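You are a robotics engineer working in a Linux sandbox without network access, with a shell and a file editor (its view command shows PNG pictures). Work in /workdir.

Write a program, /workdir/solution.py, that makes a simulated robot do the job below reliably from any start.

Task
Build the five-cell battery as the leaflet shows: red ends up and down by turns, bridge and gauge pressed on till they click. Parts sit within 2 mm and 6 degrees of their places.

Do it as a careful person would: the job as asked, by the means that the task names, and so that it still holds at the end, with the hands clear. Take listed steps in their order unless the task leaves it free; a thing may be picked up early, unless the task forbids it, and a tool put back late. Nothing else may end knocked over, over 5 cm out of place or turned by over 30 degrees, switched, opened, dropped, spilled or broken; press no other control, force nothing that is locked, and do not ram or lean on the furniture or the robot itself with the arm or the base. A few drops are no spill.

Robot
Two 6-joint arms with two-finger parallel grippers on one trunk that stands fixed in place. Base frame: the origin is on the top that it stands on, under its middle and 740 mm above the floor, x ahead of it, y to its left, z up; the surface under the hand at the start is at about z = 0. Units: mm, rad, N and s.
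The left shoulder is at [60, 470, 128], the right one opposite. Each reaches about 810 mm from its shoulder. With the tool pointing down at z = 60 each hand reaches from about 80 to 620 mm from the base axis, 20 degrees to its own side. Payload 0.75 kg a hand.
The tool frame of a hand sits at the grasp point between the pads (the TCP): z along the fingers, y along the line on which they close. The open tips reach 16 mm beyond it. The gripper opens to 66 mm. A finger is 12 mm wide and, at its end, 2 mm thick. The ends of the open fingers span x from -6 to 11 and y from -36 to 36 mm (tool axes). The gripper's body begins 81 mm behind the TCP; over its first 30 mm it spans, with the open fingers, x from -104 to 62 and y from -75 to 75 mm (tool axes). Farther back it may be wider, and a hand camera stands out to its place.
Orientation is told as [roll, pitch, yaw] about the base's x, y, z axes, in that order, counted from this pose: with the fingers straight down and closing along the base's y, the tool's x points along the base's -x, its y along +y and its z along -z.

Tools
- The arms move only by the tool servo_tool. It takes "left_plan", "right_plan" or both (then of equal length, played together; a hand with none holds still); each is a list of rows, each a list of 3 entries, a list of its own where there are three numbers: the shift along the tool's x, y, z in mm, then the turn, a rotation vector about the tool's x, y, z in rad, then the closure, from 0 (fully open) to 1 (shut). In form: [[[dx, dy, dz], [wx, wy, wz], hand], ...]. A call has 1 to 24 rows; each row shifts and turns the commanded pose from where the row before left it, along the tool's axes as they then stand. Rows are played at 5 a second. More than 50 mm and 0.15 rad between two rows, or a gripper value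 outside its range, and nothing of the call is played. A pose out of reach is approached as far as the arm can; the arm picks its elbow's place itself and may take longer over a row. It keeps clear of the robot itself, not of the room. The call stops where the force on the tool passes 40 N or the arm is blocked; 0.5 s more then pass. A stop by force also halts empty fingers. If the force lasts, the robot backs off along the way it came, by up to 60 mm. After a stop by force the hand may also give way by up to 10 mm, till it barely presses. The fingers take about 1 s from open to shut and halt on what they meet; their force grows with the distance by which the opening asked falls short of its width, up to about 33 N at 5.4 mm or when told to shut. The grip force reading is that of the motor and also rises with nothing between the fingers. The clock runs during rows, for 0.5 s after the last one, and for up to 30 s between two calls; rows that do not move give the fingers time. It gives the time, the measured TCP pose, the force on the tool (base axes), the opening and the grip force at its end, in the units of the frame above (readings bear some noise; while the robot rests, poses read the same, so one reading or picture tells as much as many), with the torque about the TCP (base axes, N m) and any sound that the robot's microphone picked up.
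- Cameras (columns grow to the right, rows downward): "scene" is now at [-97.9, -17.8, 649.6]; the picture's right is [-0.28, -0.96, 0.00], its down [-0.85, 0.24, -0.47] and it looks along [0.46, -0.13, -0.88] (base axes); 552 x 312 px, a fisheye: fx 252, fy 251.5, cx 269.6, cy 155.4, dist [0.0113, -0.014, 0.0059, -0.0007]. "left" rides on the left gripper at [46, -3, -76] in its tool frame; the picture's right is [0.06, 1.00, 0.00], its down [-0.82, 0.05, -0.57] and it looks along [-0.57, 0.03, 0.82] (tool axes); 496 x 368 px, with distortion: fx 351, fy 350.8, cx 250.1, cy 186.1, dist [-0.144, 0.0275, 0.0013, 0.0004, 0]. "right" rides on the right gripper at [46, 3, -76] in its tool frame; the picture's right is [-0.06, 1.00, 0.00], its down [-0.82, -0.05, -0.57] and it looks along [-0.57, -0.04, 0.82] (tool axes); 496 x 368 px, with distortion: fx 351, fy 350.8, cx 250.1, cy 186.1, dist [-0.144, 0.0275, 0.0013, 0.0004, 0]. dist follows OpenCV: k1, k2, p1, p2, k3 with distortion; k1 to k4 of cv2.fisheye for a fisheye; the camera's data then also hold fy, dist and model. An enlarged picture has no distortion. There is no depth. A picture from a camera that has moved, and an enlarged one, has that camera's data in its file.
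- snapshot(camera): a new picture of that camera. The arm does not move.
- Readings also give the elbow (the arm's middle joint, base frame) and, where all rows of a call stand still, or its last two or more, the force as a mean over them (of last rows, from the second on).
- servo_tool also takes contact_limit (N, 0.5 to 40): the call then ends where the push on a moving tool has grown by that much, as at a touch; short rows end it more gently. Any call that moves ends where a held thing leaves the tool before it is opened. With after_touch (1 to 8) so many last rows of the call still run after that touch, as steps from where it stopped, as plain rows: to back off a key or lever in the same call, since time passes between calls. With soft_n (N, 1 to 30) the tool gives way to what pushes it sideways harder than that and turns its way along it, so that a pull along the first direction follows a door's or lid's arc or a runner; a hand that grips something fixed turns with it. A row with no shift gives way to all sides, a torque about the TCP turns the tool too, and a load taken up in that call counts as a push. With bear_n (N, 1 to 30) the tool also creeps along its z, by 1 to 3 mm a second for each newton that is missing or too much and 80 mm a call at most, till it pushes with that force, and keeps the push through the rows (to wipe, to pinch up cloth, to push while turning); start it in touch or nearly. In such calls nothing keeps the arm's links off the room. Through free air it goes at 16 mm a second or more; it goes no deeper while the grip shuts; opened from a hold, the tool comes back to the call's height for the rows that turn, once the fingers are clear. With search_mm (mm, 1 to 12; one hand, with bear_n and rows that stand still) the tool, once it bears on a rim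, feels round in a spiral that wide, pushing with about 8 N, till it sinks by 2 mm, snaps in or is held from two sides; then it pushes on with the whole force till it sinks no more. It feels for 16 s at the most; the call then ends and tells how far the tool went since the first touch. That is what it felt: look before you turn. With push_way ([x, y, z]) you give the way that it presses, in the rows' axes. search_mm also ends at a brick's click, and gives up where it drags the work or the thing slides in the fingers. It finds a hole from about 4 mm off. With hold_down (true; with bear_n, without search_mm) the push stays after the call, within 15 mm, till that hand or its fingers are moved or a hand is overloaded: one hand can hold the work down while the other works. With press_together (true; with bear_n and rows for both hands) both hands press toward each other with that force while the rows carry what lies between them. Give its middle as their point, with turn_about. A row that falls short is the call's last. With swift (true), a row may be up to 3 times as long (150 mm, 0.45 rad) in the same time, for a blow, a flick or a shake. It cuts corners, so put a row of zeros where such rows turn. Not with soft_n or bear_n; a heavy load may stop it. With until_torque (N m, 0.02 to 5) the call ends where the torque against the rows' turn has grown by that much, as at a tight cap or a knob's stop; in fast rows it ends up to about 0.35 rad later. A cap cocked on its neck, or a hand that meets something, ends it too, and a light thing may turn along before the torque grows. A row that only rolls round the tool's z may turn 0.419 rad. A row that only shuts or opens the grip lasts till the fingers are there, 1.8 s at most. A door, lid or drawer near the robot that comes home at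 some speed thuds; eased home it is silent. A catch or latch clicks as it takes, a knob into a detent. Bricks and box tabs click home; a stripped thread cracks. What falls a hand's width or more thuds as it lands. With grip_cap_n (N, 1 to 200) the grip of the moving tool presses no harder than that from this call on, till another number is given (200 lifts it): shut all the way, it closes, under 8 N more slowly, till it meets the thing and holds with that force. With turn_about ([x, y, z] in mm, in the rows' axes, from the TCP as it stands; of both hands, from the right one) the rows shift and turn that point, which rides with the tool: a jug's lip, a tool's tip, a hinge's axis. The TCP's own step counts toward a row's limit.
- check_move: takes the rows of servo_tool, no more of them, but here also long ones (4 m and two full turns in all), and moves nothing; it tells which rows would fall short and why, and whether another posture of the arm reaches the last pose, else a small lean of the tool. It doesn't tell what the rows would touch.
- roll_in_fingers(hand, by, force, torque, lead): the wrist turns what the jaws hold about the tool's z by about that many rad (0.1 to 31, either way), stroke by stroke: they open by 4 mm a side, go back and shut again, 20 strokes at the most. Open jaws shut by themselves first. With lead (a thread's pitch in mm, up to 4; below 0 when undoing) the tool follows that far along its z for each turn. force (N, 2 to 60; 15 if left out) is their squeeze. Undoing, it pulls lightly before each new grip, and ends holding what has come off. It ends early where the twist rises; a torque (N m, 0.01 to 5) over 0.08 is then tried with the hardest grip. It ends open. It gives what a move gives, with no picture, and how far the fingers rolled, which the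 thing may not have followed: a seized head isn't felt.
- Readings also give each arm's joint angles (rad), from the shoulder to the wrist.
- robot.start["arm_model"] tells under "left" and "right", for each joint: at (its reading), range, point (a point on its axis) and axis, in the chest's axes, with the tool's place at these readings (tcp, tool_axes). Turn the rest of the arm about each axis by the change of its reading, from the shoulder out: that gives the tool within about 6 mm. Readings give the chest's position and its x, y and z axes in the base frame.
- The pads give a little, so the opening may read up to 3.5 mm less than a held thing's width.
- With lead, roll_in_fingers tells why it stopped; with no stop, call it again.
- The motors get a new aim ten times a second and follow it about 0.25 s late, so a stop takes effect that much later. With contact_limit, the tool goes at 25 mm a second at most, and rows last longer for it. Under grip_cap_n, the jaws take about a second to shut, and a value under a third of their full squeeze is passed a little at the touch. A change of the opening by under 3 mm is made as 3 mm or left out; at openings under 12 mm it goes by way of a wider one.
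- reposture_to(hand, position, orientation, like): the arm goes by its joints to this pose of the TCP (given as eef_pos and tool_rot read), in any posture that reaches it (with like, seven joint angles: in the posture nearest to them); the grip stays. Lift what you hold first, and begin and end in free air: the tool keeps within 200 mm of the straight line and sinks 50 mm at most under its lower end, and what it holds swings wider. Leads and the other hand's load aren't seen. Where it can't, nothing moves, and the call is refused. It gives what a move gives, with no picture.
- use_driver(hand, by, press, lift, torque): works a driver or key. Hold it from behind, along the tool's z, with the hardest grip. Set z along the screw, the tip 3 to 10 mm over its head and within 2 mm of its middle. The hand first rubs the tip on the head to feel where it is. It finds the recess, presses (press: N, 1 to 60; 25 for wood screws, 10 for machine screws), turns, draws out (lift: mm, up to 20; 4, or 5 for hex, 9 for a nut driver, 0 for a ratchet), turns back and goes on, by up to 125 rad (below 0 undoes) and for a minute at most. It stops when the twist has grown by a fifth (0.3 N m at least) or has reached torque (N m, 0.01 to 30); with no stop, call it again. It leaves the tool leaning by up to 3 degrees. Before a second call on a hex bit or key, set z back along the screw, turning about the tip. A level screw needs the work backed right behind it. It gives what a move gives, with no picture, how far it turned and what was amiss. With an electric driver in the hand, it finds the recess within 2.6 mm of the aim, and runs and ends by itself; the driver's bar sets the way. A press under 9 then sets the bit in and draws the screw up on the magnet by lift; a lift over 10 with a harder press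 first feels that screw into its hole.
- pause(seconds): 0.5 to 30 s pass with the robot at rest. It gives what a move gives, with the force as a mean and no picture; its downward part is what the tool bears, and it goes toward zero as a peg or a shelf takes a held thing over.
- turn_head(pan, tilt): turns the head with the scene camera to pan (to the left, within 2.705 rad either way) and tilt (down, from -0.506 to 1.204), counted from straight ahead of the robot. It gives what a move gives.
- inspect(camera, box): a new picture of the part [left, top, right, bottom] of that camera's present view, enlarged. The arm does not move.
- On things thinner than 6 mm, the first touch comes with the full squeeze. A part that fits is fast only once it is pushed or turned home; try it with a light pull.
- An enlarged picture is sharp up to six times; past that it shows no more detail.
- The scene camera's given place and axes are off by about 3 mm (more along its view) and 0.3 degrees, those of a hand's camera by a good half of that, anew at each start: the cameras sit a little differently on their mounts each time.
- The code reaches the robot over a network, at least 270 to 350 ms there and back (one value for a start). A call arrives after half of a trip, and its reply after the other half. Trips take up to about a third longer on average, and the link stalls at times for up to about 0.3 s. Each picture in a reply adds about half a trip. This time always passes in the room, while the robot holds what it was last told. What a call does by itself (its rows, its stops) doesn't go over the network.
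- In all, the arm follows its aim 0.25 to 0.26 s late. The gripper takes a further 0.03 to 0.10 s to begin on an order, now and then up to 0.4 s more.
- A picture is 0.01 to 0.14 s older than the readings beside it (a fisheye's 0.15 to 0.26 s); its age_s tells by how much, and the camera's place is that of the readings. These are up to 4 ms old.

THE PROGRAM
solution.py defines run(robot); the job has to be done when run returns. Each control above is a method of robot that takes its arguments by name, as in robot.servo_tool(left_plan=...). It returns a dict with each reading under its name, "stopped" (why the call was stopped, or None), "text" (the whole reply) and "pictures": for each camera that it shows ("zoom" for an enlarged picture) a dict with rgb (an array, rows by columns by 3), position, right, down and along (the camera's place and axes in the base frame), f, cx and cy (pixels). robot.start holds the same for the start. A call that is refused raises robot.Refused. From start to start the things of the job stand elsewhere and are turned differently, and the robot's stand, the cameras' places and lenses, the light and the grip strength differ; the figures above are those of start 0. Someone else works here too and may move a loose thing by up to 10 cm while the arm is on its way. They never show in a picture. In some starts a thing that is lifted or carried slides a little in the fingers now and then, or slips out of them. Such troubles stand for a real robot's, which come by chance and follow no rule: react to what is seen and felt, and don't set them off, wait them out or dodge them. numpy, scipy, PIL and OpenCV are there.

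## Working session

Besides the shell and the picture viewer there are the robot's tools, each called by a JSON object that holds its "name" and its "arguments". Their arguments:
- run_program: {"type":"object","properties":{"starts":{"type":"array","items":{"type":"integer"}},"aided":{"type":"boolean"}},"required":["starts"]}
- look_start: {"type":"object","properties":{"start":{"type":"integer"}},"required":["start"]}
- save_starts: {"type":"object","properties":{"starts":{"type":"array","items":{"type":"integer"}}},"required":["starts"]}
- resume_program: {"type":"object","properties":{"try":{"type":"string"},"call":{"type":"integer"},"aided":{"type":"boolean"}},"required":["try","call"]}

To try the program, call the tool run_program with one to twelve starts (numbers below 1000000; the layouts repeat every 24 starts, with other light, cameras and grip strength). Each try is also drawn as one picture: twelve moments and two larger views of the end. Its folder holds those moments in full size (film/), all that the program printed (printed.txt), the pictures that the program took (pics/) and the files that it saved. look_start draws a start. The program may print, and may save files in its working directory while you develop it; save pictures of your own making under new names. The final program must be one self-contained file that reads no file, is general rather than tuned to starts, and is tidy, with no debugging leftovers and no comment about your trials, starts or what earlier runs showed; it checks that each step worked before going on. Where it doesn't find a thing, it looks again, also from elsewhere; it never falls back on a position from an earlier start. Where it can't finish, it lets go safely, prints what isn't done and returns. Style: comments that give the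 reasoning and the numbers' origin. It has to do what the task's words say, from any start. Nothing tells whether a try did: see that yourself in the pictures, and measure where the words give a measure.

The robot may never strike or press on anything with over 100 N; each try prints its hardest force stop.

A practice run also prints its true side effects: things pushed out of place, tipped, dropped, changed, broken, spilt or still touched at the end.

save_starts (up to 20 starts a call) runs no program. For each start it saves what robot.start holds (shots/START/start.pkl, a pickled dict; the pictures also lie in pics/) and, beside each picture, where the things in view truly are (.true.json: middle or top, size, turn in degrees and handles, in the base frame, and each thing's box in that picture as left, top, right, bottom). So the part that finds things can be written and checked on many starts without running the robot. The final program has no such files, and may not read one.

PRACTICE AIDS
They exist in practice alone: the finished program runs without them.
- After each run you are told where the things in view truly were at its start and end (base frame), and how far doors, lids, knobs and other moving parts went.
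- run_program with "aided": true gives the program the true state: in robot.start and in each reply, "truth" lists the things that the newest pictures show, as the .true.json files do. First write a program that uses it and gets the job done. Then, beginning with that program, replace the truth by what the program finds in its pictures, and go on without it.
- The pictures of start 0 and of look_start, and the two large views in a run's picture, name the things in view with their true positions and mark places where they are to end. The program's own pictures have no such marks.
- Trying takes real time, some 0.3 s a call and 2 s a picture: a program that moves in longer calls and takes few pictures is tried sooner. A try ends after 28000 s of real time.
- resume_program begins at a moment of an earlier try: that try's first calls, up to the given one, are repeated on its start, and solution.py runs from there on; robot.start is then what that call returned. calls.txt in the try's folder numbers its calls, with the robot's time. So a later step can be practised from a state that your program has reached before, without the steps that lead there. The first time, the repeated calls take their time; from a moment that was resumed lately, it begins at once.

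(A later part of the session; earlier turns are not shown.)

```bash
cd /workdir; cat src/p8*.py; cat tmp/inject_part.py; cat ov.sh; cat dev/st.py dev/shots.py
```

```text
# ---------------------------------------------------------------- planning

Grip = namedtuple("Grip", "pose width")         # the tool's pose in the part's frame, and the part's width there
PAD = 2.5, 16                       # x of the fingers' middle and z of their tips, in the tool's frame
SAFE = 25                           # the room that is kept on long moves
BACK_OFF = 45                       # from a grip to the pose from which it is looked at
STEEPEST = np.radians(57)           # a flatter tool has its camera on the table
REGRIP = 3                          # the cost of putting a part down on the way; a plain grip in the open costs 0.2


def grips(points, width, bite, angles, across=np.eye(4)):
    """Grips that close along the part's y (turned by `across`) at these points, with the tips `bite` beyond them.

    The angles, in degrees about the closing line, count from a hand that comes down the part's z.
    """
    to_tool = shift(-PAD[0], 0, bite - PAD[1])
    return [Grip(shift(*point) @ across @ turn(y=np.radians(angle)) @ DOWN @ turn(z=half) @ to_tool, width)
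            for point, angle, half in product(points, angles, (0, np.pi))]


LENGTHWISE, EDGEWISE = turn(z=np.pi / 2), turn(x=np.pi / 2)
GRIPS = {
    # Only the top 6.5 mm of the card, its ends and a gap of 18 mm in its middle are free of chips.
    CARD: (grips([(0, 0, 14.5)], 1.6, 5, (0, 20, -20, 35, -35))
           + grips([(22, 0, 16.5)], 1.6, 3, (20,)) + grips([(-22, 0, 16.5)], 1.6, 3, (-20,))),
    # A tip that leans on a lying cell clears the table by 2 mm. Two grips at a slant turn a cell end for end.
    CELL: (grips([(0, 0, 20)], 18, 4, (0, 15, 37, 45, 53, 90))
           + grips([(0, 0, -20)], 18, 4, (180, 165, 143, 135, 127, 90))
           + grips([(0, 0, 0)], 18, 4, (90, 70, 110)) + grips([(0, 0, 27), (0, 0, -27)], 18, 4, (90,))),
    SPACER: grips([(x, 0, 0) for x in (0, -24, 24, -62, 62)], 28, 2.5, (0,)),
    BRIDGE: grips([(x, 0, 0) for x in (0, -24, 24, -66, 66)], 32, 4.5, (0,)),
    # The gauge's lowest 5.2 mm go into the socket.
    GAUGE: (grips([(0, 0, 3)], 17.8, 3.5, (0,)) + grips([(0, 0, 3)], 34, 3.5, (0,), LENGTHWISE)
            + grips([(0, 0, 3)], 17.8, 2, (20, 37)) + grips([(0, 0, 3)], 34, 2, (20, 37, 50), LENGTHWISE)
            + grips([(0, 0, 0)], 17.8, 2.5, (20, 45, 90, 135, 160, 180))
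            + grips([(0, 0, 0)], 34, 2.5, (20, 45, 70, 90, 110, 135, 160, 180), LENGTHWISE)
            + grips([(0, 0, 0)], 17.4, 2.5, (0, 25, -25, 45, -45), EDGEWISE))}
# A card that has fallen flat is taken by its large chip or, if it lies on its chips, by its ends.
FALLEN_CARD = (grips([(14.5, -4.2, 2)], 11, 0, (-37, -45, -53), LENGTHWISE)
               + grips([(14.5, -1, 6.5)], 11, 0, (-90,), LENGTHWISE)
               + grips([(0, 0, 9)], 56, 0, (37, 45, 53), LENGTHWISE) + grips([(0, -3, 0)], 56, 0, (90,), LENGTHWISE))
# The turns that leave a part as it was.
SYMMETRIES = {kind: np.array([turn(z=angle) for angle in circle(count)])
              for kind, count in ((CARD, 1), (CELL, 24), (SPACER, 2), (BRIDGE, 1), (GAUGE, 2))}
# The ways in which a part stays put on the bare table. The card stands only in a slot.
STEADY = {CARD: ON_ITS_SIDE, CELL: (UPRIGHT, OVERTURNED, ON_ITS_SIDE[0]), SPACER: [UPRIGHT], BRIDGE: [UPRIGHT],
          GAUGE: (UPRIGHT, OVERTURNED, ON_ITS_SIDE[0])}
# The gauge is so small and light that the pads turn it square to them from this far off, in rad.
SKEWS = {GAUGE: (0, 0.2, -0.2, 0.4, -0.4)}


def hull_points():
    """Points on the hand, how far each moves with the opening, and the radius that closes the gaps between them."""
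    pieces = [(piece, side, 10 if k else 4) for side in (1, -1) for k, piece in enumerate(finger(side, 0))]
    pieces += [(piece, 0, 15) for piece in HAND]
    rows = np.array([(*point, side, (gap - 4) / 2) for piece, side, gap in pieces for point in studded(piece, gap)])
    return rows[:, :3], rows[:, 3:4] * (0, 0.5, 0), rows[:, 4]


HULL, HULL_SIDES, HULL_RADII = hull_points()


def room(points, radii, obstacles, enough):
    """The least gap between these balls and the obstacles, which are (kind, pose)."""
    gap = enough
    for kind, pose in obstacles:
        own = (points - pose[:3, 3]) @ pose[:3, :3]
        near = (abs(own - kind.middle) - kind.half).max(1) - radii < gap
        if near.any():
            gap = min(gap, (kind.distance(own[near]) - radii[near]).min())
    return gap


def off_limits(tool, enough):
    """About how far the hand is from the zone round the arm's base, where the robot reckons with open fingers."""
    return room(apply(tool, HULL + WIDE * HULL_SIDES), 0 * HULL_RADII, [(KEEP_OUT, np.eye(4))], enough)


def clearance(joints, opening, obstacles, enough, load=np.zeros((0, 3))):
    """The room round the elbow, the forearm, the hand and the points of its load.

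    All is taken 2 mm higher than it is, since a fingertip that just clears a top is in no danger.
    """
    frames = links(joints)
    arm = [apply(frames[1], (0, 0, UPPER_ARM[2])), *np.linspace(frames[2][:3, 3], frames[4][:3, 3], 8)]
    points = np.vstack([arm, apply(frames[5], np.vstack([HULL + opening * HULL_SIDES, load]))])
    points[:, 2] += 2
    radii = np.r_[[48] * len(arm), HULL_RADII, np.zeros(len(load))]        # the links are 42 mm in radius
    # The zone round the base is known to about 10 mm; within that, the robot itself is asked.
    return min(room(points, radii, obstacles, enough), (points[:, 2] - radii).min(), off_limits(frames[5], enough) + 12)


# Swerves for a long move: the shoulder lifts the hand and the elbow draws it in or out; failing these, all joints help.
BULGES = [*[(0, -up - inward, inward, 0, 0, 0) for up in (0, 0.1, 0.2, 0.35, 0.5) for inward in (0, -0.2, 0.3)],
          *np.random.default_rng(0).normal((0, -0.2, 0, 0, 0, 0), 0.25, (60, 6))]


def free_way(start, goal, opening, obstacles, load):
    """The first arch that has the safe room, or else the one that lacks the least share of it.

    Toward the ends, where things are near anyway, the room may narrow by 1 mm for every 6 mm of the way.
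    """
    best = np.inf, None
    for bulge in BULGES:
        way = arch(start, goal, bulge, 12 + int(3 * stride(start, goal) + 20 * np.linalg.norm(bulge)))
        gaps = np.array([clearance(joints, opening, obstacles, SAFE, load) for joints in way])
        gone = np.cumsum([0] + [48 * stride(a, b) for a, b in zip(way, way[1:])])
        wanted = np.minimum(SAFE, np.minimum(gaps[0] + gone / 6, gaps[-1] + (gone[-1] - gone) / 6))
        best = min(best, (((wanted - gaps - 2) / np.maximum(wanted, 3)).max(), way), key=first)
        if best[0] < 0.1:
            break
    if best[0] > 0.85:      # next to no room at all
        raise Trouble("there is no free way for the hand")
    return best[1]


def strain(tools):
    """What poses of the tool cost by themselves: by their lean, and by joints near their ends."""
    lean, slant = np.arccos(np.clip(-tools[..., 2, 2], -1, 1)), tools[..., 2, 1]
    joints = joints_for(np.array([tools, tools @ shift(z=-BACK_OFF), lifted(tools, 35)]))
    spare = spare_turn(joints)
    cost = 2 * lean ** 2 + 8 * slant ** 2 + np.exp(-abs(spare[0]) / 0.12).sum(-1) + 0.03 * joints[0, ..., 5] ** 2
    # Where the fingers close at a slant of over 37 degrees, the lower end of their rail comes near the table.
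    return np.where((lean < STEEPEST) & (abs(slant) < 0.6) & (spare.min((0, -1)) > 0), cost, np.inf)


def tightness(tool, width, obstacles, squeeze):
    """What it costs that the open hand comes near other things, at a grip and on its way there.

    It may lack so much room as `squeeze` says: the fingers are wedges, and push a loose thing aside.
    """
    gap = min(clearance(joints_for(tool @ shift(z=-back)), width + 5, obstacles, 10) + back / 12
              for back in (0, 12, 28, BACK_OFF))
    return np.inf if gap < -squeeze else 6 * (np.exp(-gap / 2.5) - np.exp(-4))


def free_spots(obstacles):
    """The x and y of the two freest spots in front of the robot, where the hand can lean every way."""
    spots = grid((140, 320), (-330, 0), 20, 9)
    merit = np.array([room(spot[None], np.zeros(1), obstacles, 90) for spot in spots])
    merit -= 0.05 * np.linalg.norm(spots - (200, -200, 9), axis=1)
    best = spots[merit.argmax()]
    return best[:2], spots[np.argmax(merit - 1e3 * (np.linalg.norm(spots - best, axis=1) < 70)), :2]


def stopovers(kind, obstacles):
    """The poses in which a part can be put down there."""
    return [resting(kind, rest, x, y, yaw, 0) for x, y in free_spots(obstacles) for rest in STEADY[kind]
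            for yaw in circle(1 if kind is CELL and abs(rest[2, 2]) > 0.5 else 12)]


def skewed(pose, angle):
    """The pose of a thing after it has turned on the spot."""
    return frame(turn(z=angle)[:3, :3] @ pose[:3, :3], pose[:3, 3])


Move = namedtuple("Move", "cost skew grip target final")


def best_move(kind, pose, goal, obstacles, squeeze, reluctance, held=None):
    """The first move of the cheapest way for a part to its goal, maybe by stopovers, where it is gripped anew.

    `held` is the grip that the part is in already. With no goal, any stopover will do. The dear checks, of
    tightness and of the caller's `reluctance` to have the tool at a pose, are made only on ways that look best.
    """
    known = FALLEN_CARD if kind is CARD and pose[2, 2] < 0.5 else GRIPS[kind]
    options, symmetries = known + [held] * bool(held), SYMMETRIES[kind]
    skews = (0,) if held else SKEWS.get(kind, (0,))
    places = [skewed(pose, skew) for skew in skews] + stopovers(kind, obstacles) + [goal] * (goal is not None)
    places = np.array(places)[:, None] @ symmetries
    tools = places[:, None] @ np.array([grip.pose for grip in options])[:, None]
    cost = strain(tools) + 0.1                          # by place, grip and symmetry
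    unchecked, sources = np.ones(cost.shape, bool), len(skews)
    ends = np.arange(sources, len(places)) if goal is None else np.array([len(places) - 1])
    weight = np.where(np.isin(np.arange(len(places)), ends), 2, 1)       # the last placing has to be the surest
    cost *= weight[:, None, None]
    # A grip far from the middle lets a part swing, which tells most where it has to go in.
    swing = np.array([0.03 * np.linalg.norm(apply(grip.pose, (PAD[0], 0, 12))[:2]) for grip in options])
    cost[:sources] += 8 * np.abs(skews)[:, None, None] + swing[:, None]
    cost[ends] += 3 * swing[:, None]
    if held:
        cost[0], cost[0, -1], unchecked[0] = np.inf, 0, False
    while True:
        least = cost.min(2)
        takes = least + np.where(np.arange(len(options)) < len(known), 0, np.inf)
        takes[0] = least[0]
        carries = takes[:, None] + least[None] + REGRIP     # from, to, grip
        carries[:, :sources] = np.inf
        totals, before, _ = dijkstra(carries.min(2), indices=range(sources), return_predecessors=True, min_only=True)
        way = [ends[totals[ends].argmin()]]
        if np.isinf(totals[way[0]]):
            return Move(np.inf, 0, None, None, False)
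        while way[0] >= sources:
            way.insert(0, before[way[0]])
        stances = [(place, grip, cost[place, grip].argmin())
                   for leg in zip(way, way[1:]) for grip in [carries[leg].argmin()] for place in leg]
        doubtful = [stance for stance in stances if unchecked[stance]]
        if not doubtful:
            (source, grip, symmetry), (place, _, turned) = stances[:2]
            grip = Grip(symmetries[symmetry] @ options[grip].pose, options[grip].width)
            return Move(totals[way[-1]], skews[source], grip, places[place, turned], len(way) == 2 and goal is not None)
        for stance in doubtful:
            extra = tightness(tools[stance], options[stance[1]].width, obstacles, squeeze)
            cost[stance] += weight[stance[0]] * (extra + reluctance(tools[stance]) if np.isfinite(extra) else extra)
            unchecked[stance] = False


# development only: the part is believed to be where it is not, as if it had just been moved
FAULTS = {}
_init = Job.__init__
def init(self, robot):
    _init(self, robot)
    rng = np.random.default_rng(int(abs(robot.start["right_eef_pos"][0] * 1000 + robot.start["right_eef_pos"][1] * 10)) + 5)
    FAULTS["rng"] = rng
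    FAULTS["todo"] = {0, 6, 7, 8, *rng.choice([1, 2, 3, 4, 5], 2, replace=False)}
Job.__init__ = init
_choose = Job.choose
def choose(self, stage):
    part, move = _choose(self, stage)
    k = next((k for k, s in enumerate(STEPS) if s is stage), None)
    if k in FAULTS["todo"]:
        FAULTS["todo"].remove(k); rng = FAULTS["rng"]; real = part.local
        for _ in range(30):
            a = rng.uniform(0, 6.28); d = rng.uniform(15, 100)
            part.local = shift(d * np.cos(a), d * np.sin(a)) @ skewed(real, rng.uniform(-0.4, 0.4))
            tool = skewed(part.pose, move.skew) @ move.grip.pose
            if np.isfinite(strain(tool) + tightness(tool, move.grip.width, self.obstacles(part), 1.5)) and off_limits(tool, 20) > 8:
                log("TROUBLE A belief shift injected", part.kind.name, (part.local[:2, 3] - real[:2, 3]).round()); break
        else: part.local = real
    return part, move
Job.choose = choose
def EXPERIMENT(job):
    job.build(); job.finish()
#!/bin/bash
for r in "$@"; do echo -n "$r: "; grep -E "DO (pick|put_down|press|set_aside)|TROUBLE (A|Not)|NOTE (wiggle|height [0-9-])|WAY| False |leant" runs/$r/log.txt | sed -E 's/^.*DO pick (..)[a-z]*@.*/|\1/; s/^.*DO put_down.*/pd/; s/^.*DO (press|set_aside).*/\1/; s/^.*NOTE height (-?[0-9]+\.[0-9]).*/\1/; s/^.*NOTE wiggle.*/w/; s/ c[0-9]+ / /; s/TROUBLE A setback//; s/ +/ /g; s/ q0.*//' | cut -c1-100 | tr '\n' ' '; echo; done
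from dev import *
import dev,pickle
class Loader(pickle.Unpickler):
    def persistent_load(s,p): return None if p=="robot" else KINDS[p[1]] if p[0]=="kind" else getattr(dev,p[1])
    def find_class(s,m,n):
        return getattr(dev,n) if hasattr(dev,n) and not m.startswith('numpy') else super().find_class(m,n)
def state(path): return Loader(open(path,'rb')).load()[1]
from dev import *
OLD=[LEAFLET,BOARD,RACK,HOLDER,BRIDGE,SPACER,CARD,GAUGE,CELL]
def KD(k): return OLD[k] if isinstance(k,int) else [x for x in KINDS if x.name==k][0]
def shot_picture(s):
    d=dict(f=s['f'],cx=s['centre'][0],cy=s['centre'][1],rgb=cv2.imdecode(s['png'],1),right=[1,0,0],down=[0,1,0],along=[0,0,1],position=[0,0,0])
    p=Picture(d,s['white'],s['pitch']); p.hidden=s['hidden']; return p
def shot_bodies(s,fit=True):
    b=[(KD(k),p) for k,p in s['bodies']]
    if fit and s['fit'] is not None: b[0]=(b[0][0],s['fit'])
    return b
def shots_of(run): return pickle.load(open(glob.glob(f'/workdir/runs/{run}*/shots.pkl')[0],'rb'))
if __name__=='__main__':
    S=shots_of(sys.argv[1]); ims=[]; idx=[]
    for a in sys.argv[2:]:
        if '-' in a: lo,hi=a.split('-'); idx+=range(int(lo),min(int(hi)+1,len(S)))
        else: idx.append(int(a))
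    for i in idx:
        s=S[i]; b=shot_bodies(s); im=overlay(shot_picture(s),b,[0],text=f"{i} {s['phase']} {b[0][0].name} {s['v']} m{s['m']:.2f}")
        if im.shape[0]>400: im=cv2.resize(im,(400,400),interpolation=cv2.INTER_AREA)
        ims.append(im)
    sheet(ims,3)
```

```bash
cd /workdir; grep -v "follow" runs/044_start76/log.txt | sed -n 1,90p | cut -c1-200
```

```text
4s c3 DO take_stock
4s c10   #0 head leaflet True m0.94 q0.92 n1 moved [ 0. -0. -0.] [-0.1 -0.   0. ] sig [26.1 11.6 18.4]
4s c13   #1 head parts board True m0.87 q0.82 n1 moved [ 1.9  1.7 -4.2] [-0.4 -0.2 -0.1] sig [20.6 20.6  2.9]
4s c15   #2 head rack True m0.82 q0.73 n1 moved [-0.1  1.3 -3. ] [-0.5 -0.2 -0.1] sig [20.5 20.5  2.4]
4s c16   #3 head holder True m0.86 q0.71 n1 moved [-2.8 -4.1 -6.3] [ 0.2  0.2 -0.3] sig [20.5 20.5  2.3]
4s c17   #4 head bridge True m0.99 q0.99 n1 moved [-1.  -0.9 -1.4] [-0.2  0.2 -0.1] sig [20.5 20.5  4.7]
4s c18   #5 head spacer True m0.89 q0.91 n1 moved [-3.6 -3.9 -6. ] [-0.7  1.  -0.6] sig [20.4 20.5  4.7]
4s c19   #6 head cell True m0.96 q0.93 n1 moved [ 2.5 -9.4 -3.2] [2.1 0.6 0. ] sig [20.4  4.7 20.3]
4s c20   #7 head cell True m0.89 q0.78 n1 moved [0.5 0.9 0.1] [-0.2  0.1  0. ] sig [20.4  4.6 20.4]
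4s c21   #8 head cell True m0.93 q0.97 n1 moved [ 3.3 -6.5  9.5] [ 2.   0.4 -0. ] sig [20.4 20.3  4.6]
4s c22   #9 head cell True m0.91 q0.97 n1 moved [ 5.5 -2.9  7.4] [ 1.1  0.9 -0. ] sig [20.4 20.3  4.6]
4s c23   #10 head cell True m0.91 q0.83 n1 moved [ 1.7  2.  -3.5] [ 0.2 -0.   0. ] sig [20.4 20.3  4.5]
4s c24   #11 head card True m0.83 q0.83 n6 moved [-2.6 -2.4  3.9] [-1.   1.2  0.5] sig [20.3 20.4  4.6]
4s c25   #12 head gauge True m0.92 q0.87 n1 moved [ 0.1 -0.   0. ] [-0.  -1.2  0.8] sig [20.3 20.3  5.2]
4s c25 DO calibrate
48s c27   #13 head holder True m0.84 q0.68 n1 moved [-1.9 -2.4 -4.7] [ 0.2  0.1 -0.1] sig [1.3 1.7 2.2]
48s c28   #14 hand holder True m0.97 q0.96 n19 moved [-1.9 -5.   0.7] [1.5 0.5 5.9] sig [15.4 14.9  7.3]
55s c30   #15 head holder True m0.85 q0.70 n1 moved [-1.6 -1.7 -3.9] [ 0.1  0.1 -0.7] sig [1.1 1.5 2.2]
55s c31   #16 hand holder True m0.92 q0.92 n1 moved [0.4 0.1 0.3] [ 0.5  0.1 -0.1] sig [2.7 2.7 1.9]
63s c33   #17 head holder True m0.88 q0.76 n1 moved [2.2 4.5 6.1] [ 0.2 -0.4 -0.4] sig [1.  1.4 2.2]
63s c34   #18 hand holder True m0.98 q0.96 n1 moved [-0.4  0.4 -1.2] [ 0.3  0.2 -0. ] sig [2.6 2.7 2. ]
63s c34 STATE c34 after call 34
63s c34 offsets deg [-0.01 -0.93  0.99  1.16 -1.8   4.98] mount [ 0.5  -1.12  0.11]
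63s c34 DO carry_out the card
63s c34 TROUBLE A belief shift injected card [49. 75.]
63s c34 DO pick card@[ 283. -288.   26.] up[-0.   -0.04  1.  ] cost 3.5 skew 0 w1.6 at [ 0.  0. 10.] dir [ 0.  0. -1.]
69s c36   #19 hand card False m0.04 q0.09 n82 moved [-0.1  7.9  0.1] [ 0.7 -0.3  0. ] sig [3.4 3.3 1.7]
69s c38   #20 hand card True m0.81 q0.84 n18 moved [-0.7  1.5 -0.7] [ 3.9 -3.6 -0.1] sig [19.4 20.1  6.9]
69s c38 TROUBLE A setback: the card is not where it was.
69s c38 STATE c38 after call 38
69s c38 DO withdraw
83s c41 DO take_stock
83s c42   #21 head leaflet True m0.88 q0.79 n1 moved [-0.9  0.8  3.4] [-0.  0.  0.] sig [3.5 1.7 4.2]
83s c43   #22 head parts board True m0.95 q0.92 n1 moved [ 2.1  1.8 -3.8] [-0.  -0.1 -0.1] sig [3.3 3.3 2.2]
83s c44   #23 head rack True m0.92 q0.90 n1 moved [-0.1  1.6 -2.4] [-0.2 -0.   0. ] sig [3.1 3.4 2. ]
83s c45   #24 head holder True m0.85 q0.71 n1 moved [-1.5 -2.3 -4. ] [-0.   0.1 -0.5] sig [3.1 3.2 1.8]
83s c46   #25 head bridge True m0.99 q0.99 n1 moved [0.2 0.1 0.1] [ 0.2 -0.1  0.1] sig [3.4 3.3 2.2]
83s c47   #26 head spacer True m0.91 q0.91 n1 moved [-3.6 -4.  -6.5] [-0.1 -0.1  0. ] sig [3.3 3.3 2.2]
83s c48   #27 head cell True m0.96 q0.93 n1 moved [  3.8 -14.1  -4.2] [0.8 0.2 0. ] sig [3.1 2.3 3.1]
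83s c49   #28 head cell True m0.87 q0.74 n1 moved [-0.9 -1.7 -0.2] [-0.2  0.1  0. ] sig [3.3 2.1 3.1]
83s c50   #29 head cell True m0.91 q0.95 n1 moved [ 2.2 -3.5  8.1] [-0.8 -0.2  0. ] sig [3.2 3.5 2.2]
83s c51   #30 head cell True m0.92 q0.97 n1 moved [ 5.4 -2.5  8.8] [-0.  -0.1 -0. ] sig [3.4 3.1 2.2]
83s c52   #31 head cell True m0.91 q0.84 n1 moved [ 2.   2.2 -4.4] [-0.  0. -0.] sig [3.3 3.4 2.1]
83s c53   #32 head card True m0.61 q0.42 n65 moved [-15.1 -16.5  14.7] [-5.  -5.3  9.4] sig [3.5 3.7 2.3]
83s c54   #33 head gauge True m0.91 q0.87 n1 moved [-0.8  1.9  2.9] [-0.1 -1.4  1. ] sig [3.2 3.4 2.5]
83s c54 STATE c54 after call 54
83s c54 offsets deg [-0.17 -0.91  0.91  1.16 -1.72  4.85] mount [ 0.3  -1.05 -0.08]
83s c54 DO carry_out the card
83s c55 DO pick card@[ 238. -363.   30.] up[-0.1  -0.23  0.97] cost 3.7 skew 0 w1.6 at [ 0.  0. 10.] dir [ 0.  0. -1.]
99s c57   #34 hand card True m0.68 q0.67 n84 moved [ 1.4 -2.6  2.2] [-4.3 -1.7  4.4] sig [3.8 4.3 2.7]
103s c59   #35 hand card True m0.82 q0.82 n1 moved [ 0.1 -1.2 -1.2] [-1.5 -0.8  0.4] sig [1.  0.7 2.2]
111s c63 DO insert the card @[ 361. -176.   25.] up[ 0. -0.  1.]
121s c66   #36 head holder False m0.38 q0.38 n5 moved [-2.4 -3.  -3.3] [0.2 1.3 1. ] sig [1.2 1.5 1.8]
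121s c66   #37 head card True m0.92 q0.98 n2 moved [ -2.4 -13.2 -27.8] [  0.8 -18.4  -1.5] sig [4.1 2.8 4. ]
121s c67   #38 hand holder False m0.10 q0.10 n42 moved [ 0.1  1.  -0.2] [ 0.1  0.  -0.2] sig [2.8 2.4 2.3]
121s c67   #39 hand card True m0.95 q0.92 n1 moved [ 0.1 -0.1 -0.3] [-0.4 -0.2  0.7] sig [2.  1.1 2.6]
121s c67 TROUBLE A setback: the holder is not where it was.
121s c67 STATE c67 after call 67
121s c67 DO withdraw
133s c70 DO take_stock
133s c71   #40 head leaflet True m0.90 q0.81 n1 moved [  2.6  -2.4 -11.9] [ 2.  -1.1  0.9] sig [3.5 1.7 3.9]
133s c72   #41 head parts board False m0.00 q0.00 n49 moved [-0.3 -1.5  0.5] [-0.   0.  -0.4] sig [3.2 3.2 1.8]
133s c73   #42 head rack True m0.92 q0.89 n1 moved [-0.   0.3 -0.7] [-0.2 -0.1 -0.1] sig [3.  3.2 1.7]
133s c74   #43 head holder False m0.42 q0.42 n19 moved [-1.7 -3.4 -5. ] [-0.1 -0.   0.2] sig [3.2 3.3 1.6]
133s c75   #44 head bridge False m0.00 q0.00 n60 moved [0. 0. 0.] [0. 0. 0.] sig [3.4 3.3 2.2]
133s c76   #45 head spacer False m0.00 q0.00 n20 moved [0. 0. 0.] [0. 0. 0.] sig [3.3 3.3 2.2]
133s c77   #46 head cell True m0.96 q0.93 n1 moved [  3.4 -13.3  -3.4] [0.3 0.1 0. ] sig [3.1 2.3 3.1]
133s c78   #47 head cell True m0.86 q0.73 n1 moved [-0.5 -0.9 -0.1] [ 0.  0. -0.] sig [3.3 2.2 3.1]
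133s c79   #48 head cell True m0.89 q0.94 n1 moved [ 2.7 -4.6  8. ] [-0.1  0.1  0. ] sig [3.1 3.3 2.2]
133s c80   #49 head cell True m0.92 q0.97 n1 moved [ 5.2 -2.4  8.2] [ 0.   0.1 -0. ] sig [3.3 3.1 2.2]
133s c81   #50 head cell True m0.90 q0.82 n1 moved [ 1.8  2.  -3.7] [ 0.1 -0.1 -0. ] sig [3.3 3.3 2.1]
133s c82   #51 head gauge True m0.97 q0.96 n2 moved [ -8.   -8.7 -13. ] [ 1.6  5.6 -4.8] sig [3.1 3.4 2.5]
133s c87   #52 head parts board True m0.58 q0.33 n78 moved [-4.4  1.4 -2.9] [-0.1 -0.   0.1] sig [20.1 20.2  1.6]
133s c90   #53 head bridge True m0.98 q0.98 n1 moved [ 0.  0. -0.] [-0.  0.  0.] sig [20.1 20.2  4.3]
133s c91   #54 head spacer True m0.97 q0.94 n1 moved [-0.2  0.2 -0.5] [0.1 0.1 0. ] sig [20.1 20.1  4.3]
226s c139 TROUBLE A setback: the holder cannot be found.
226s c139 STATE c139 after call 139
226s c139 DO withdraw
234s c140 DO take_stock
234s c141   #55 head leaflet True m0.91 q0.84 n1 moved [ 1.9 -1.8 -6.7] [ 0.5 -0.2  0.2] sig [3.5 1.6 3.8]
234s c142   #56 head parts board True m0.56 q0.29 n58 moved [ 1.7  3.8 -1. ] [ 0.   0.  -2.6] sig [4.6 4.4 1.4]
234s c143   #57 head rack True m0.92 q0.90 n1 moved [ 0.  -0.3  0.4] [-0.2 -0.1 -0. ] sig [3.  3.2 1.5]
234s c144   #58 head bridge True m0.99 q0.98 n1 moved [-0.   0.3 -0.7] [-0.   0.1  0. ] sig [3.  3.1 1.9]
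234s c145   #59 head spacer True m0.97 q0.94 n1 moved [-0.3  0.3 -0.8] [-0.1 -0.  -0. ] sig [3.1 3.1 1.8]
234s c146   #60 head cell True m0.96 q0.93 n1 moved [  3.3 -12.8  -3.2] [0.1 0.  0. ] sig [3.1 2.3 3.1]
234s c147   #61 head cell True m0.86 q0.73 n1 moved [-0. -0. -0.] [ 0.1 -0.1 -0. ] sig [3.3 2.2 3.1]
234s c148   #62 head cell True m0.89 q0.91 n1 moved [ 0.5 -0.3  1.9] [-0.5  0.2  0.1] sig [3.1 3.3 2.2]
234s c149   #63 head cell True m0.90 q0.95 n1 moved [ 4.9 -2.3  7.5] [ 0.2  0.4 -0. ] sig [3.3 3.1 2.2]
234s c150   #64 head cell True m0.89 q0.81 n1 moved [ 1.2  1.5 -2.7] [0.1 0.1 0. ] sig [3.3 3.3 2.2]
234s c151   #65 head gauge True m0.97 q0.96 n1 moved [ 1.8 -3.6 -5.5] [ 0.3  2.4 -1.1] sig [3.2 3.4 2.5]
```

```bash
cd /workdir; grep -v "follow" runs/044_start81/log.txt | awk '{split($2,a,"c"); if (a[2]>=355 && a[2]<=460) print}' | cut -c1-200 | head -90; ls runs/044_start81 | head -80 | tr '\n' ' '
```

```text
528s c355   #179 head spacer True m0.99 q0.98 n1 moved [1.2 1.2 2. ] [ 0.2 -0.3  0.2] sig [20.1 20.1  4.1]
528s c355 STATE c355 after call 355
528s c355 offsets deg [-0.72 -0.05  0.02  1.89 -0.4   1.73] mount [ 0.46 -0.53  0.4 ]
528s c355 DO carry_out the spacer
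528s c355 DO pick spacer@[ 287. -388.   11.] up[ 0.02 -0.01  1.  ] cost 4.8 skew 0 w28 at [ 0.  0. -2.] dir [-0.  0. -1.]
542s c357   #180 hand spacer True m0.90 q0.86 n1 moved [ 0.4  0.6 -0.1] [ 0.7  0.6 -0.4] sig [3.  3.3 1.8]
545s c359   #181 hand spacer True m0.91 q0.85 n1 moved [-0.1  0.   0.3] [-0.4  0.3 -0. ] sig [0.6 0.4 1.1]
552s c363 DO insert the spacer @[ 292. -188.   52.] up[-0.  0.  1.]
556s c364 TEXT servo_tool ['stopped in row 9 (right hand): the held thing left the tool; the commanded pose is now the measured one']
556s c364 TROUBLE A setback: the part has left the fingers.
556s c364 STATE c364 after call 364
556s c364 DO withdraw
565s c368 DO take_stock
565s c369   #182 head leaflet True m0.85 q0.74 n1 moved [ 1.6 -1.  -5.4] [-0.1  0.  -0. ] sig [3.5 1.7 3.7]
565s c370   #183 head parts board True m0.92 q0.85 n1 moved [ 0.  0. -0.] [0.  0.1 0. ] sig [3.1 3.1 0.9]
565s c371   #184 head rack True m0.89 q0.87 n1 moved [ 0.2 -1.4  2.3] [-0.2  0.   0. ] sig [3.  3.1 1. ]
565s c372   #185 head holder True m0.86 q0.77 n1 moved [ 0.1  0.1 -0.6] [-0.4 -0.  -0.2] sig [3.  3.1 0.9]
565s c373   #186 head bridge True m0.99 q0.99 n1 moved [-2.1 -2.5  3.6] [0. 0. 0.] sig [3.3 3.3 2.2]
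565s c374   #187 head cell True m0.70 q0.80 n7 moved [-0.8  1.8 -3. ] [-0.2 -0.  -0. ] sig [1.  1.2 0.9]
565s c375   #188 head cell True m0.94 q0.95 n1 moved [-0.7  2.2 -3.3] [-0.3 -0.1  0. ] sig [0.9 1.1 0.9]
565s c376   #189 head cell True m0.80 q0.86 n1 moved [-0.8 -1.5  2.1] [0.1 0.1 0. ] sig [0.8 1.2 0.9]
565s c377   #190 head cell True m0.79 q0.82 n8 moved [-0.6 -1.2  1.7] [-0.1  0.4  0.1] sig [0.8 1.  0.9]
565s c378   #191 head cell True m0.97 q0.97 n1 moved [-0.4 -1.6  2.4] [-0.2 -0.2 -0.1] sig [0.7 1.1 0.9]
565s c379   #192 head gauge True m0.95 q0.97 n1 moved [-1.8  6.1 -4.5] [-0. -0.  0.] sig [3.1 2.3 3.5]
565s c380   #193 head spacer False m0.30 q0.21 n10 moved [ 0.4 -0.3 -3.3] [ 0.1  1.5 -2.6] sig [1.1 1.2 1.3]
565s c382   #194 head spacer True m0.77 q0.66 n41 moved [-1.1  1.9 -2.3] [ 0.1 -2.  -1.6] sig [19.8 19.8  6.2]
565s c382 STATE c382 after call 382
565s c382 offsets deg [-0.75 -0.04  0.    1.89 -0.41  1.72] mount [ 0.46 -0.56  0.42]
565s c382 DO carry_out the spacer
565s c382 DO pick spacer@[ 276. -252.   27.] up[0.21 0.15 0.97] cost 11.9 skew 0 w28 at [62.  0. -2.] dir [ 0.  0. -1.]
587s c384   #195 hand spacer False m0.21 q0.10 n42 moved [-5.1 -0.5  1.2] [0.3 2.4 4.2] sig [3.6 3.9 2.6]
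587s c386 TROUBLE A setback: the spacer is not where it was.
587s c386 STATE c386 after call 386
587s c386 DO withdraw
599s c389 DO take_stock
599s c390   #196 head leaflet True m0.85 q0.74 n1 moved [ 1.6 -1.  -5.3] [-0.  0. -0.] sig [3.5 1.7 3.7]
599s c391   #197 head parts board True m0.92 q0.86 n1 moved [-0. -0.  0.] [0. 0. 0.] sig [3.1 3.1 0.9]
599s c392   #198 head rack True m0.89 q0.87 n1 moved [ 0.2 -1.4  2.3] [-0.2  0.   0. ] sig [3.  3.1 1. ]
599s c393   #199 head holder True m0.86 q0.76 n1 moved [ 0.1  0.1 -0.6] [-0.4 -0.  -0.1] sig [3.  3.1 0.9]
599s c394   #200 head bridge True m0.99 q0.99 n1 moved [-2.1 -2.4  3.5] [-0. -0. -0.] sig [3.3 3.4 2.3]
599s c395   #201 head cell True m0.70 q0.82 n8 moved [-0.8  1.8 -2.9] [-0.1 -0.  -0. ] sig [1.  1.3 0.9]
599s c396   #202 head cell True m0.95 q0.96 n1 moved [-0.7  2.2 -3.3] [-0.2 -0.1  0. ] sig [0.9 1.2 0.9]
599s c397   #203 head cell True m0.80 q0.86 n1 moved [-0.7 -1.3  1.9] [0.  0.1 0. ] sig [0.8 1.2 0.9]
599s c398   #204 head cell True m0.80 q0.82 n8 moved [-0.5 -1.1  1.6] [-0.1  0.4  0.1] sig [0.8 1.  0.9]
599s c399   #205 head cell True m0.97 q0.97 n1 moved [-0.4 -1.7  2.5] [-0.2 -0.1 -0.1] sig [0.7 1.2 0.9]
599s c400   #206 head gauge True m0.95 q0.97 n1 moved [-1.8  6.1 -4.5] [0.  0.  0.1] sig [3.1 2.5 3.5]
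599s c401   #207 head spacer False m0.30 q0.21 n10 moved [ 0.3  0.  -3.9] [-0.   1.5 -2.7] sig [1.1 1.2 1.3]
599s c403   #208 head spacer True m0.72 q0.63 n41 moved [-0.2 -0.1  0.1] [-0.1 -0.3 -0.2] sig [20.  19.8  5.1]
599s c403 DO calibrate
617s c405   #209 head holder True m0.86 q0.76 n1 moved [ 0.2  0.2 -0.8] [-0.4 -0.  -0.1] sig [0.4 0.7 0.9]
617s c406   #210 hand holder True m0.83 q0.83 n1 moved [-0.6  0.5  0.7] [-0.1  0.2 -0. ] sig [14.7 14.8  6.9]
617s c406   #211 hand card True m0.87 q0.91 n1 moved [ 0.2 -0.8  2.3] [ 1.2 -0.   0. ] sig [0.4 0.4 1.7]
617s c406   #212 hand cell True m0.98 q0.97 n1 moved [ 0.5  0.  -0.1] [ 0.   0.3 -0. ] sig [0.5 0.7 1.7]
617s c406   #213 hand cell True m0.86 q0.95 n1 moved [-0.1 -0.   0.9] [0.1 0.4 0. ] sig [0.6 0.6 1.2]
617s c406   #214 hand cell True m0.89 q0.91 n1 moved [-0.3  0.1  1. ] [ 0.4 -0.6  0. ] sig [0.5 0.7 1.2]
617s c406   #215 hand cell True m0.90 q0.98 n1 moved [ 0.7  0.4 -1.4] [-0.4  0.4  0. ] sig [0.5 0.6 1. ]
617s c406   #216 hand cell True m0.77 q0.93 n3 moved [-0.   0.1 -0.4] [0.  0.3 0. ] sig [0.5 0.6 1. ]
623s c408   #217 head holder True m0.83 q0.70 n1 moved [ 0.3  0.7 -0.7] [ 0.1 -0.1  0.1] sig [0.4 0.6 0.8]
623s c409   #218 hand holder True m0.90 q0.90 n1 moved [ 0.1  0.1 -0.3] [ 0.1 -0.1 -0. ] sig [1.7 1.5 1.4]
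623s c409   #219 hand card True m0.59 q0.87 n1 moved [ 0.2 -0.   1.5] [-0.   0.  -0.1] sig [0.3 0.3 1. ]
623s c409   #220 hand cell True m0.91 q0.82 n1 moved [-0.5 -0.1 -1.6] [ 0.2  0.  -0. ] sig [0.4 0.4 0.9]
623s c409   #221 hand cell True m0.90 q0.81 n1 moved [ 0.1  0.1 -0. ] [-0.1 -0.2 -0. ] sig [0.5 0.5 0.9]
623s c409   #222 hand cell True m0.92 q0.85 n1 moved [ 0.1  0.1 -0.6] [-0.1 -0.   0. ] sig [0.4 0.5 0.9]
623s c409   #223 hand cell True m0.85 q0.78 n1 moved [-0.6  0.1  2.5] [0.2 0.2 0. ] sig [0.4 0.4 0.8]
623s c409   #224 hand cell True m0.64 q0.49 n2 moved [ 0.1 -0.1 -1. ] [-0.1  0.1 -0. ] sig [0.4 0.5 0.8]
633s c412   #225 head holder True m0.87 q0.79 n1 moved [ 0.4  1.7 -1.2] [ 0.5 -0.1  0.4] sig [0.3 0.6 0.8]
633s c413   #226 hand holder True m0.86 q0.75 n1 moved [ 0.3  0.7 -1.6] [0.3 0.1 0.2] sig [2.1 1.9 1.7]
633s c413   #227 hand card True m0.90 q0.86 n1 moved [ 0.2 -0.2 -0.6] [0.5 0.2 0.1] sig [0.4 0.5 1.2]
633s c413   #228 hand cell True m0.84 q0.81 n1 moved [ 0.2  0.4 -0.8] [-0.1 -0.6 -0.2] sig [0.5 0.6 1.2]
633s c413   #229 hand cell True m0.85 q0.85 n1 moved [-0.3 -0.3  0.3] [-0. -0.  0.] sig [0.5 0.6 1.1]
633s c413   #230 hand cell True m0.90 q0.91 n1 moved [-0.1 -0.1  0.1] [-0.1 -0.  -0. ] sig [0.4 0.6 0.9]
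633s c413   #231 hand cell True m0.94 q0.95 n1 moved [-0.2  0.8 -1.3] [-0.1 -0.  -0. ] sig [0.4 0.5 0.8]
633s c413   #232 hand cell True m0.75 q0.78 n1 moved [-0.1  0.3 -0.5] [ 0. -0. -0.] sig [0.4 0.6 0.8]
633s c413 STATE c413 after call 413
633s c413 offsets deg [-0.86  0.04 -0.15  2.07 -0.21  1.73] mount [ 0.55 -0.45  0.45]
633s c413 DO carry_out the spacer
633s c413 DO pick spacer@[ 283. -261.   15.] up[0.16 0.02 0.99] cost 7.7 skew 0 w28 at [ 0.  0. -2.] dir [ 0.  0. -1.]
642s c415   #233 hand spacer False m0.53 q0.37 n41 moved [ 1.  -4.  -0.6] [0.2 2.7 7.3] sig [3.3 3.5 1.8]
642s c418 TROUBLE A setback: the spacer is not where it was.
642s c418 STATE c418 after call 418
642s c418 DO withdraw
655s c421 DO take_stock
655s c422   #234 head leaflet True m0.85 q0.74 n1 moved [ 1.6 -1.  -5.4] [-0. -0.  0.] sig [3.5 1.7 3.7]
655s c423   #235 head parts board True m0.92 q0.85 n1 moved [ 0.1  0.1 -0.2] [0. 0. 0.] sig [3.1 3.1 0.9]
655s c424   #236 head rack True m0.89 q0.87 n1 moved [ 0.2 -1.3  2.1] [-0.2  0.   0. ] sig [3.  3.1 0.9]
655s c425   #237 head holder True m0.86 q0.78 n1 moved [ 0.2  0.2 -0.7] [-0.4 -0.  -0. ] sig [3.  3.1 0.8]
655s c426   #238 head bridge True m0.99 q0.99 n1 moved [-2.  -2.3  3.3] [ 0. -0. -0.] sig [3.3 3.4 2.4]
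655s c427   #239 head cell True m0.70 q0.81 n8 moved [-0.8  1.8 -2.8] [-0.  -0.2 -0. ] sig [0.9 1.1 0.9]
655s c428   #240 head cell True m0.95 q0.96 n1 moved [-0.8  2.2 -3.2] [-0.1 -0.1 -0. ] sig [0.8 1.  0.9]
655s c429   #241 head cell True m0.80 q0.86 n1 moved [-0.8 -1.6  2.3] [0.1 0.3 0.1] sig [0.8 1.1 0.8]
calls.txt film film.png log.txt pics printed.txt shots.pkl solution.py state_c127.pkl state_c171.pkl state_c175.pkl state_c190.pkl state_c230.pkl state_c26.pkl state_c267.pkl state_c271.pkl state_c288.pkl state_c30.pkl state_c333.pkl state_c338.pkl state_c355.pkl state_c364.pkl state_c382.pkl state_c386.pkl state_c413.pkl state_c418.pkl state_c435.pkl state_c444.pkl state_c46.pkl state_c461.pkl state_c466.pkl state_c483.pkl state_c495.pkl state_c522.pkl state_c542.pkl state_c559.pkl state_c580.pkl state_c597.pkl state_c619.pkl state_c636.pkl state_c646.pkl state_c671.pkl state_c688.pkl state_c705.pkl state_c721.pkl state_c87.pkl 
```

```bash
cd /workdir/dev; python shots.py 044_start81 194 195 208 233 && cp ../tmp/a.png ../tmp/b.png; python shots.py 044_start76 20 32 34 35; cat dev.py | head -60
```

```text
import sys,pickle,json,glob,time
def load(*parts):
    for p in parts: exec(compile(open(glob.glob(f'/workdir/src/p{p}_*.py')[0]).read(),glob.glob(f'/workdir/src/p{p}_*.py')[0],'exec'),globals())
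load(*[int(f.split("/p")[-1][0]) for f in sorted(glob.glob("/workdir/src/p*.py"))])
np.set_printoptions(precision=2,suppress=True,linewidth=180)
def sheet(ims,cols,out='/workdir/tmp/a.png'):
    H=max(i.shape[0] for i in ims);W=max(i.shape[1] for i in ims)
    m=np.zeros((H*((len(ims)+cols-1)//cols),W*cols,3),np.uint8)
    for k,i in enumerate(ims): m[k//cols*H:k//cols*H+i.shape[0],k%cols*W:k%cols*W+i.shape[1]]=i
    cv2.imwrite(out,m)
def overlay(pic,bodies,which=None,scale=1,gamma=0.7,text=None,crop=None):
    im=(255*(pic.rgb/255)**gamma).astype(np.uint8)[:,:,::-1].copy()
    hid=cv2.warpAffine(pic.hidden,np.array([[pic.pitch,0,0],[0,pic.pitch,0.]]),im.shape[1::-1],flags=cv2.INTER_NEAREST)>0; im[hid]=im[hid]//4*3+np.array([50,0,0],np.uint8)
    im=cv2.resize(im,None,fx=scale,fy=scale,interpolation=cv2.INTER_CUBIC)
    for i in (range(len(bodies)) if which is None else which):
        E=visible_edges(pic,[bodies[i]]+bodies[:i]+bodies[i+1:])
        if not len(E.points): continue
        off,w=find_edges(pic,E,3)
        for k,uv in enumerate(E.pixels):
            good=w[k]>0.15 and abs(off[k])<1.2
            cv2.circle(im,tuple(np.round(((uv+.5)*scale-.5)*16).astype(int)),12,(0,255,0) if good else (0,0,255),-1,cv2.LINE_AA,4)
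    if crop:
        c=(pic.pixels(apply(bodies[0][1],bodies[0][0].middle))*scale).astype(int)
        im=cv2.getRectSubPix(im,(crop,crop),(float(c[0]),float(c[1])))
    if text: cv2.putText(im,text,(3,14),0,0.45,(0,0,0),3); cv2.putText(im,text,(3,14),0,0.45,(0,255,255),1)
    return im
def truth(s):
    out={}
    for f in glob.glob(f'/workdir/shots/{s}/pics/000_*.true.json'):
        for t in json.load(open(f))['things']: out[(t['name'],tuple(t['centre']))]=t
    return list(out.values())
def tiles(s): return [e['r']['pictures']['zoom'] for e in pickle.load(open(f'/workdir/survey/{s}.pkl','rb'))[2:]]
def bundle(make,par,views,fixed=(),rounds=(5,4,3,3,2,2)):
    keys=[k for k in par if k not in fixed]
    for reach in rounds:
        H=np.eye(len(keys)); b=np.zeros(len(keys)); K=make(**par)
        for v in views:
            pic=v['pic']; F=fit_edges(pic,[(K,v['T'])]+v.get('others',[]),v['T'],v['doubt'],(reach,reach))
            if F is None: continue
            v['T']=F.pose; v['q']=F.quality
            E=visible_edges(pic,[(K,v['T'])]+v.get('others',[])); off,w=find_edges(pic,E,reach); J=slopes(pic,v['T'],E.points,E.normals)
            eye=inv(v['T'])[:3,3]; P0=K.edges(eye)[:,:3]
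            from scipy.spatial import cKDTree
            idx=cKDTree(P0).query(E.points)[1]; Jp=[]
            for k in keys:
                P1=v.setdefault('c',{}).get(k)
                key=(reach,k,tuple(par.values()))
                if key not in CACHE: CACHE[key]=make(**{**par,k:par[k]+1e-5})
                P1=CACHE[key].edges(eye)[:,:3]
                Jp.append((((P1-P0)/1e-5)[idx]*J[:,:3]).sum(1) if len(P1)==len(P0) else 0*w)
            Jp=np.array(Jp).T; w=w/(1+(off/(reach/2))**2)**2
            A=np.linalg.inv(J.T@(J*w[:,None])+np.linalg.inv(v['doubt'])); C=Jp.T@(J*w[:,None])
            H+=Jp.T@(Jp*w[:,None])-C@A@C.T; b+=Jp.T@(w*off)-C@A@(J.T@(w*off))
        for k,x in zip(keys,np.linalg.solve(H,b)): par[k]+=x
    print({k:(round(float(par[k]),2),round(float(s),2)) for k,s in zip(keys,np.sqrt(np.diag(np.linalg.inv(H))))}); print('quality',np.array([v.get('q',0) for v in views]))
CACHE={}
def fisheye_rays(s,uv):
    K=np.array([[s['f'],0,s['cx']],[0,s['fy'],s['cy']],[0,0,1]])
    return cv2.fisheye.undistortPoints(np.array(uv,float)[None],K,np.array(s['dist'],float))[0]
class FakeScene:
```

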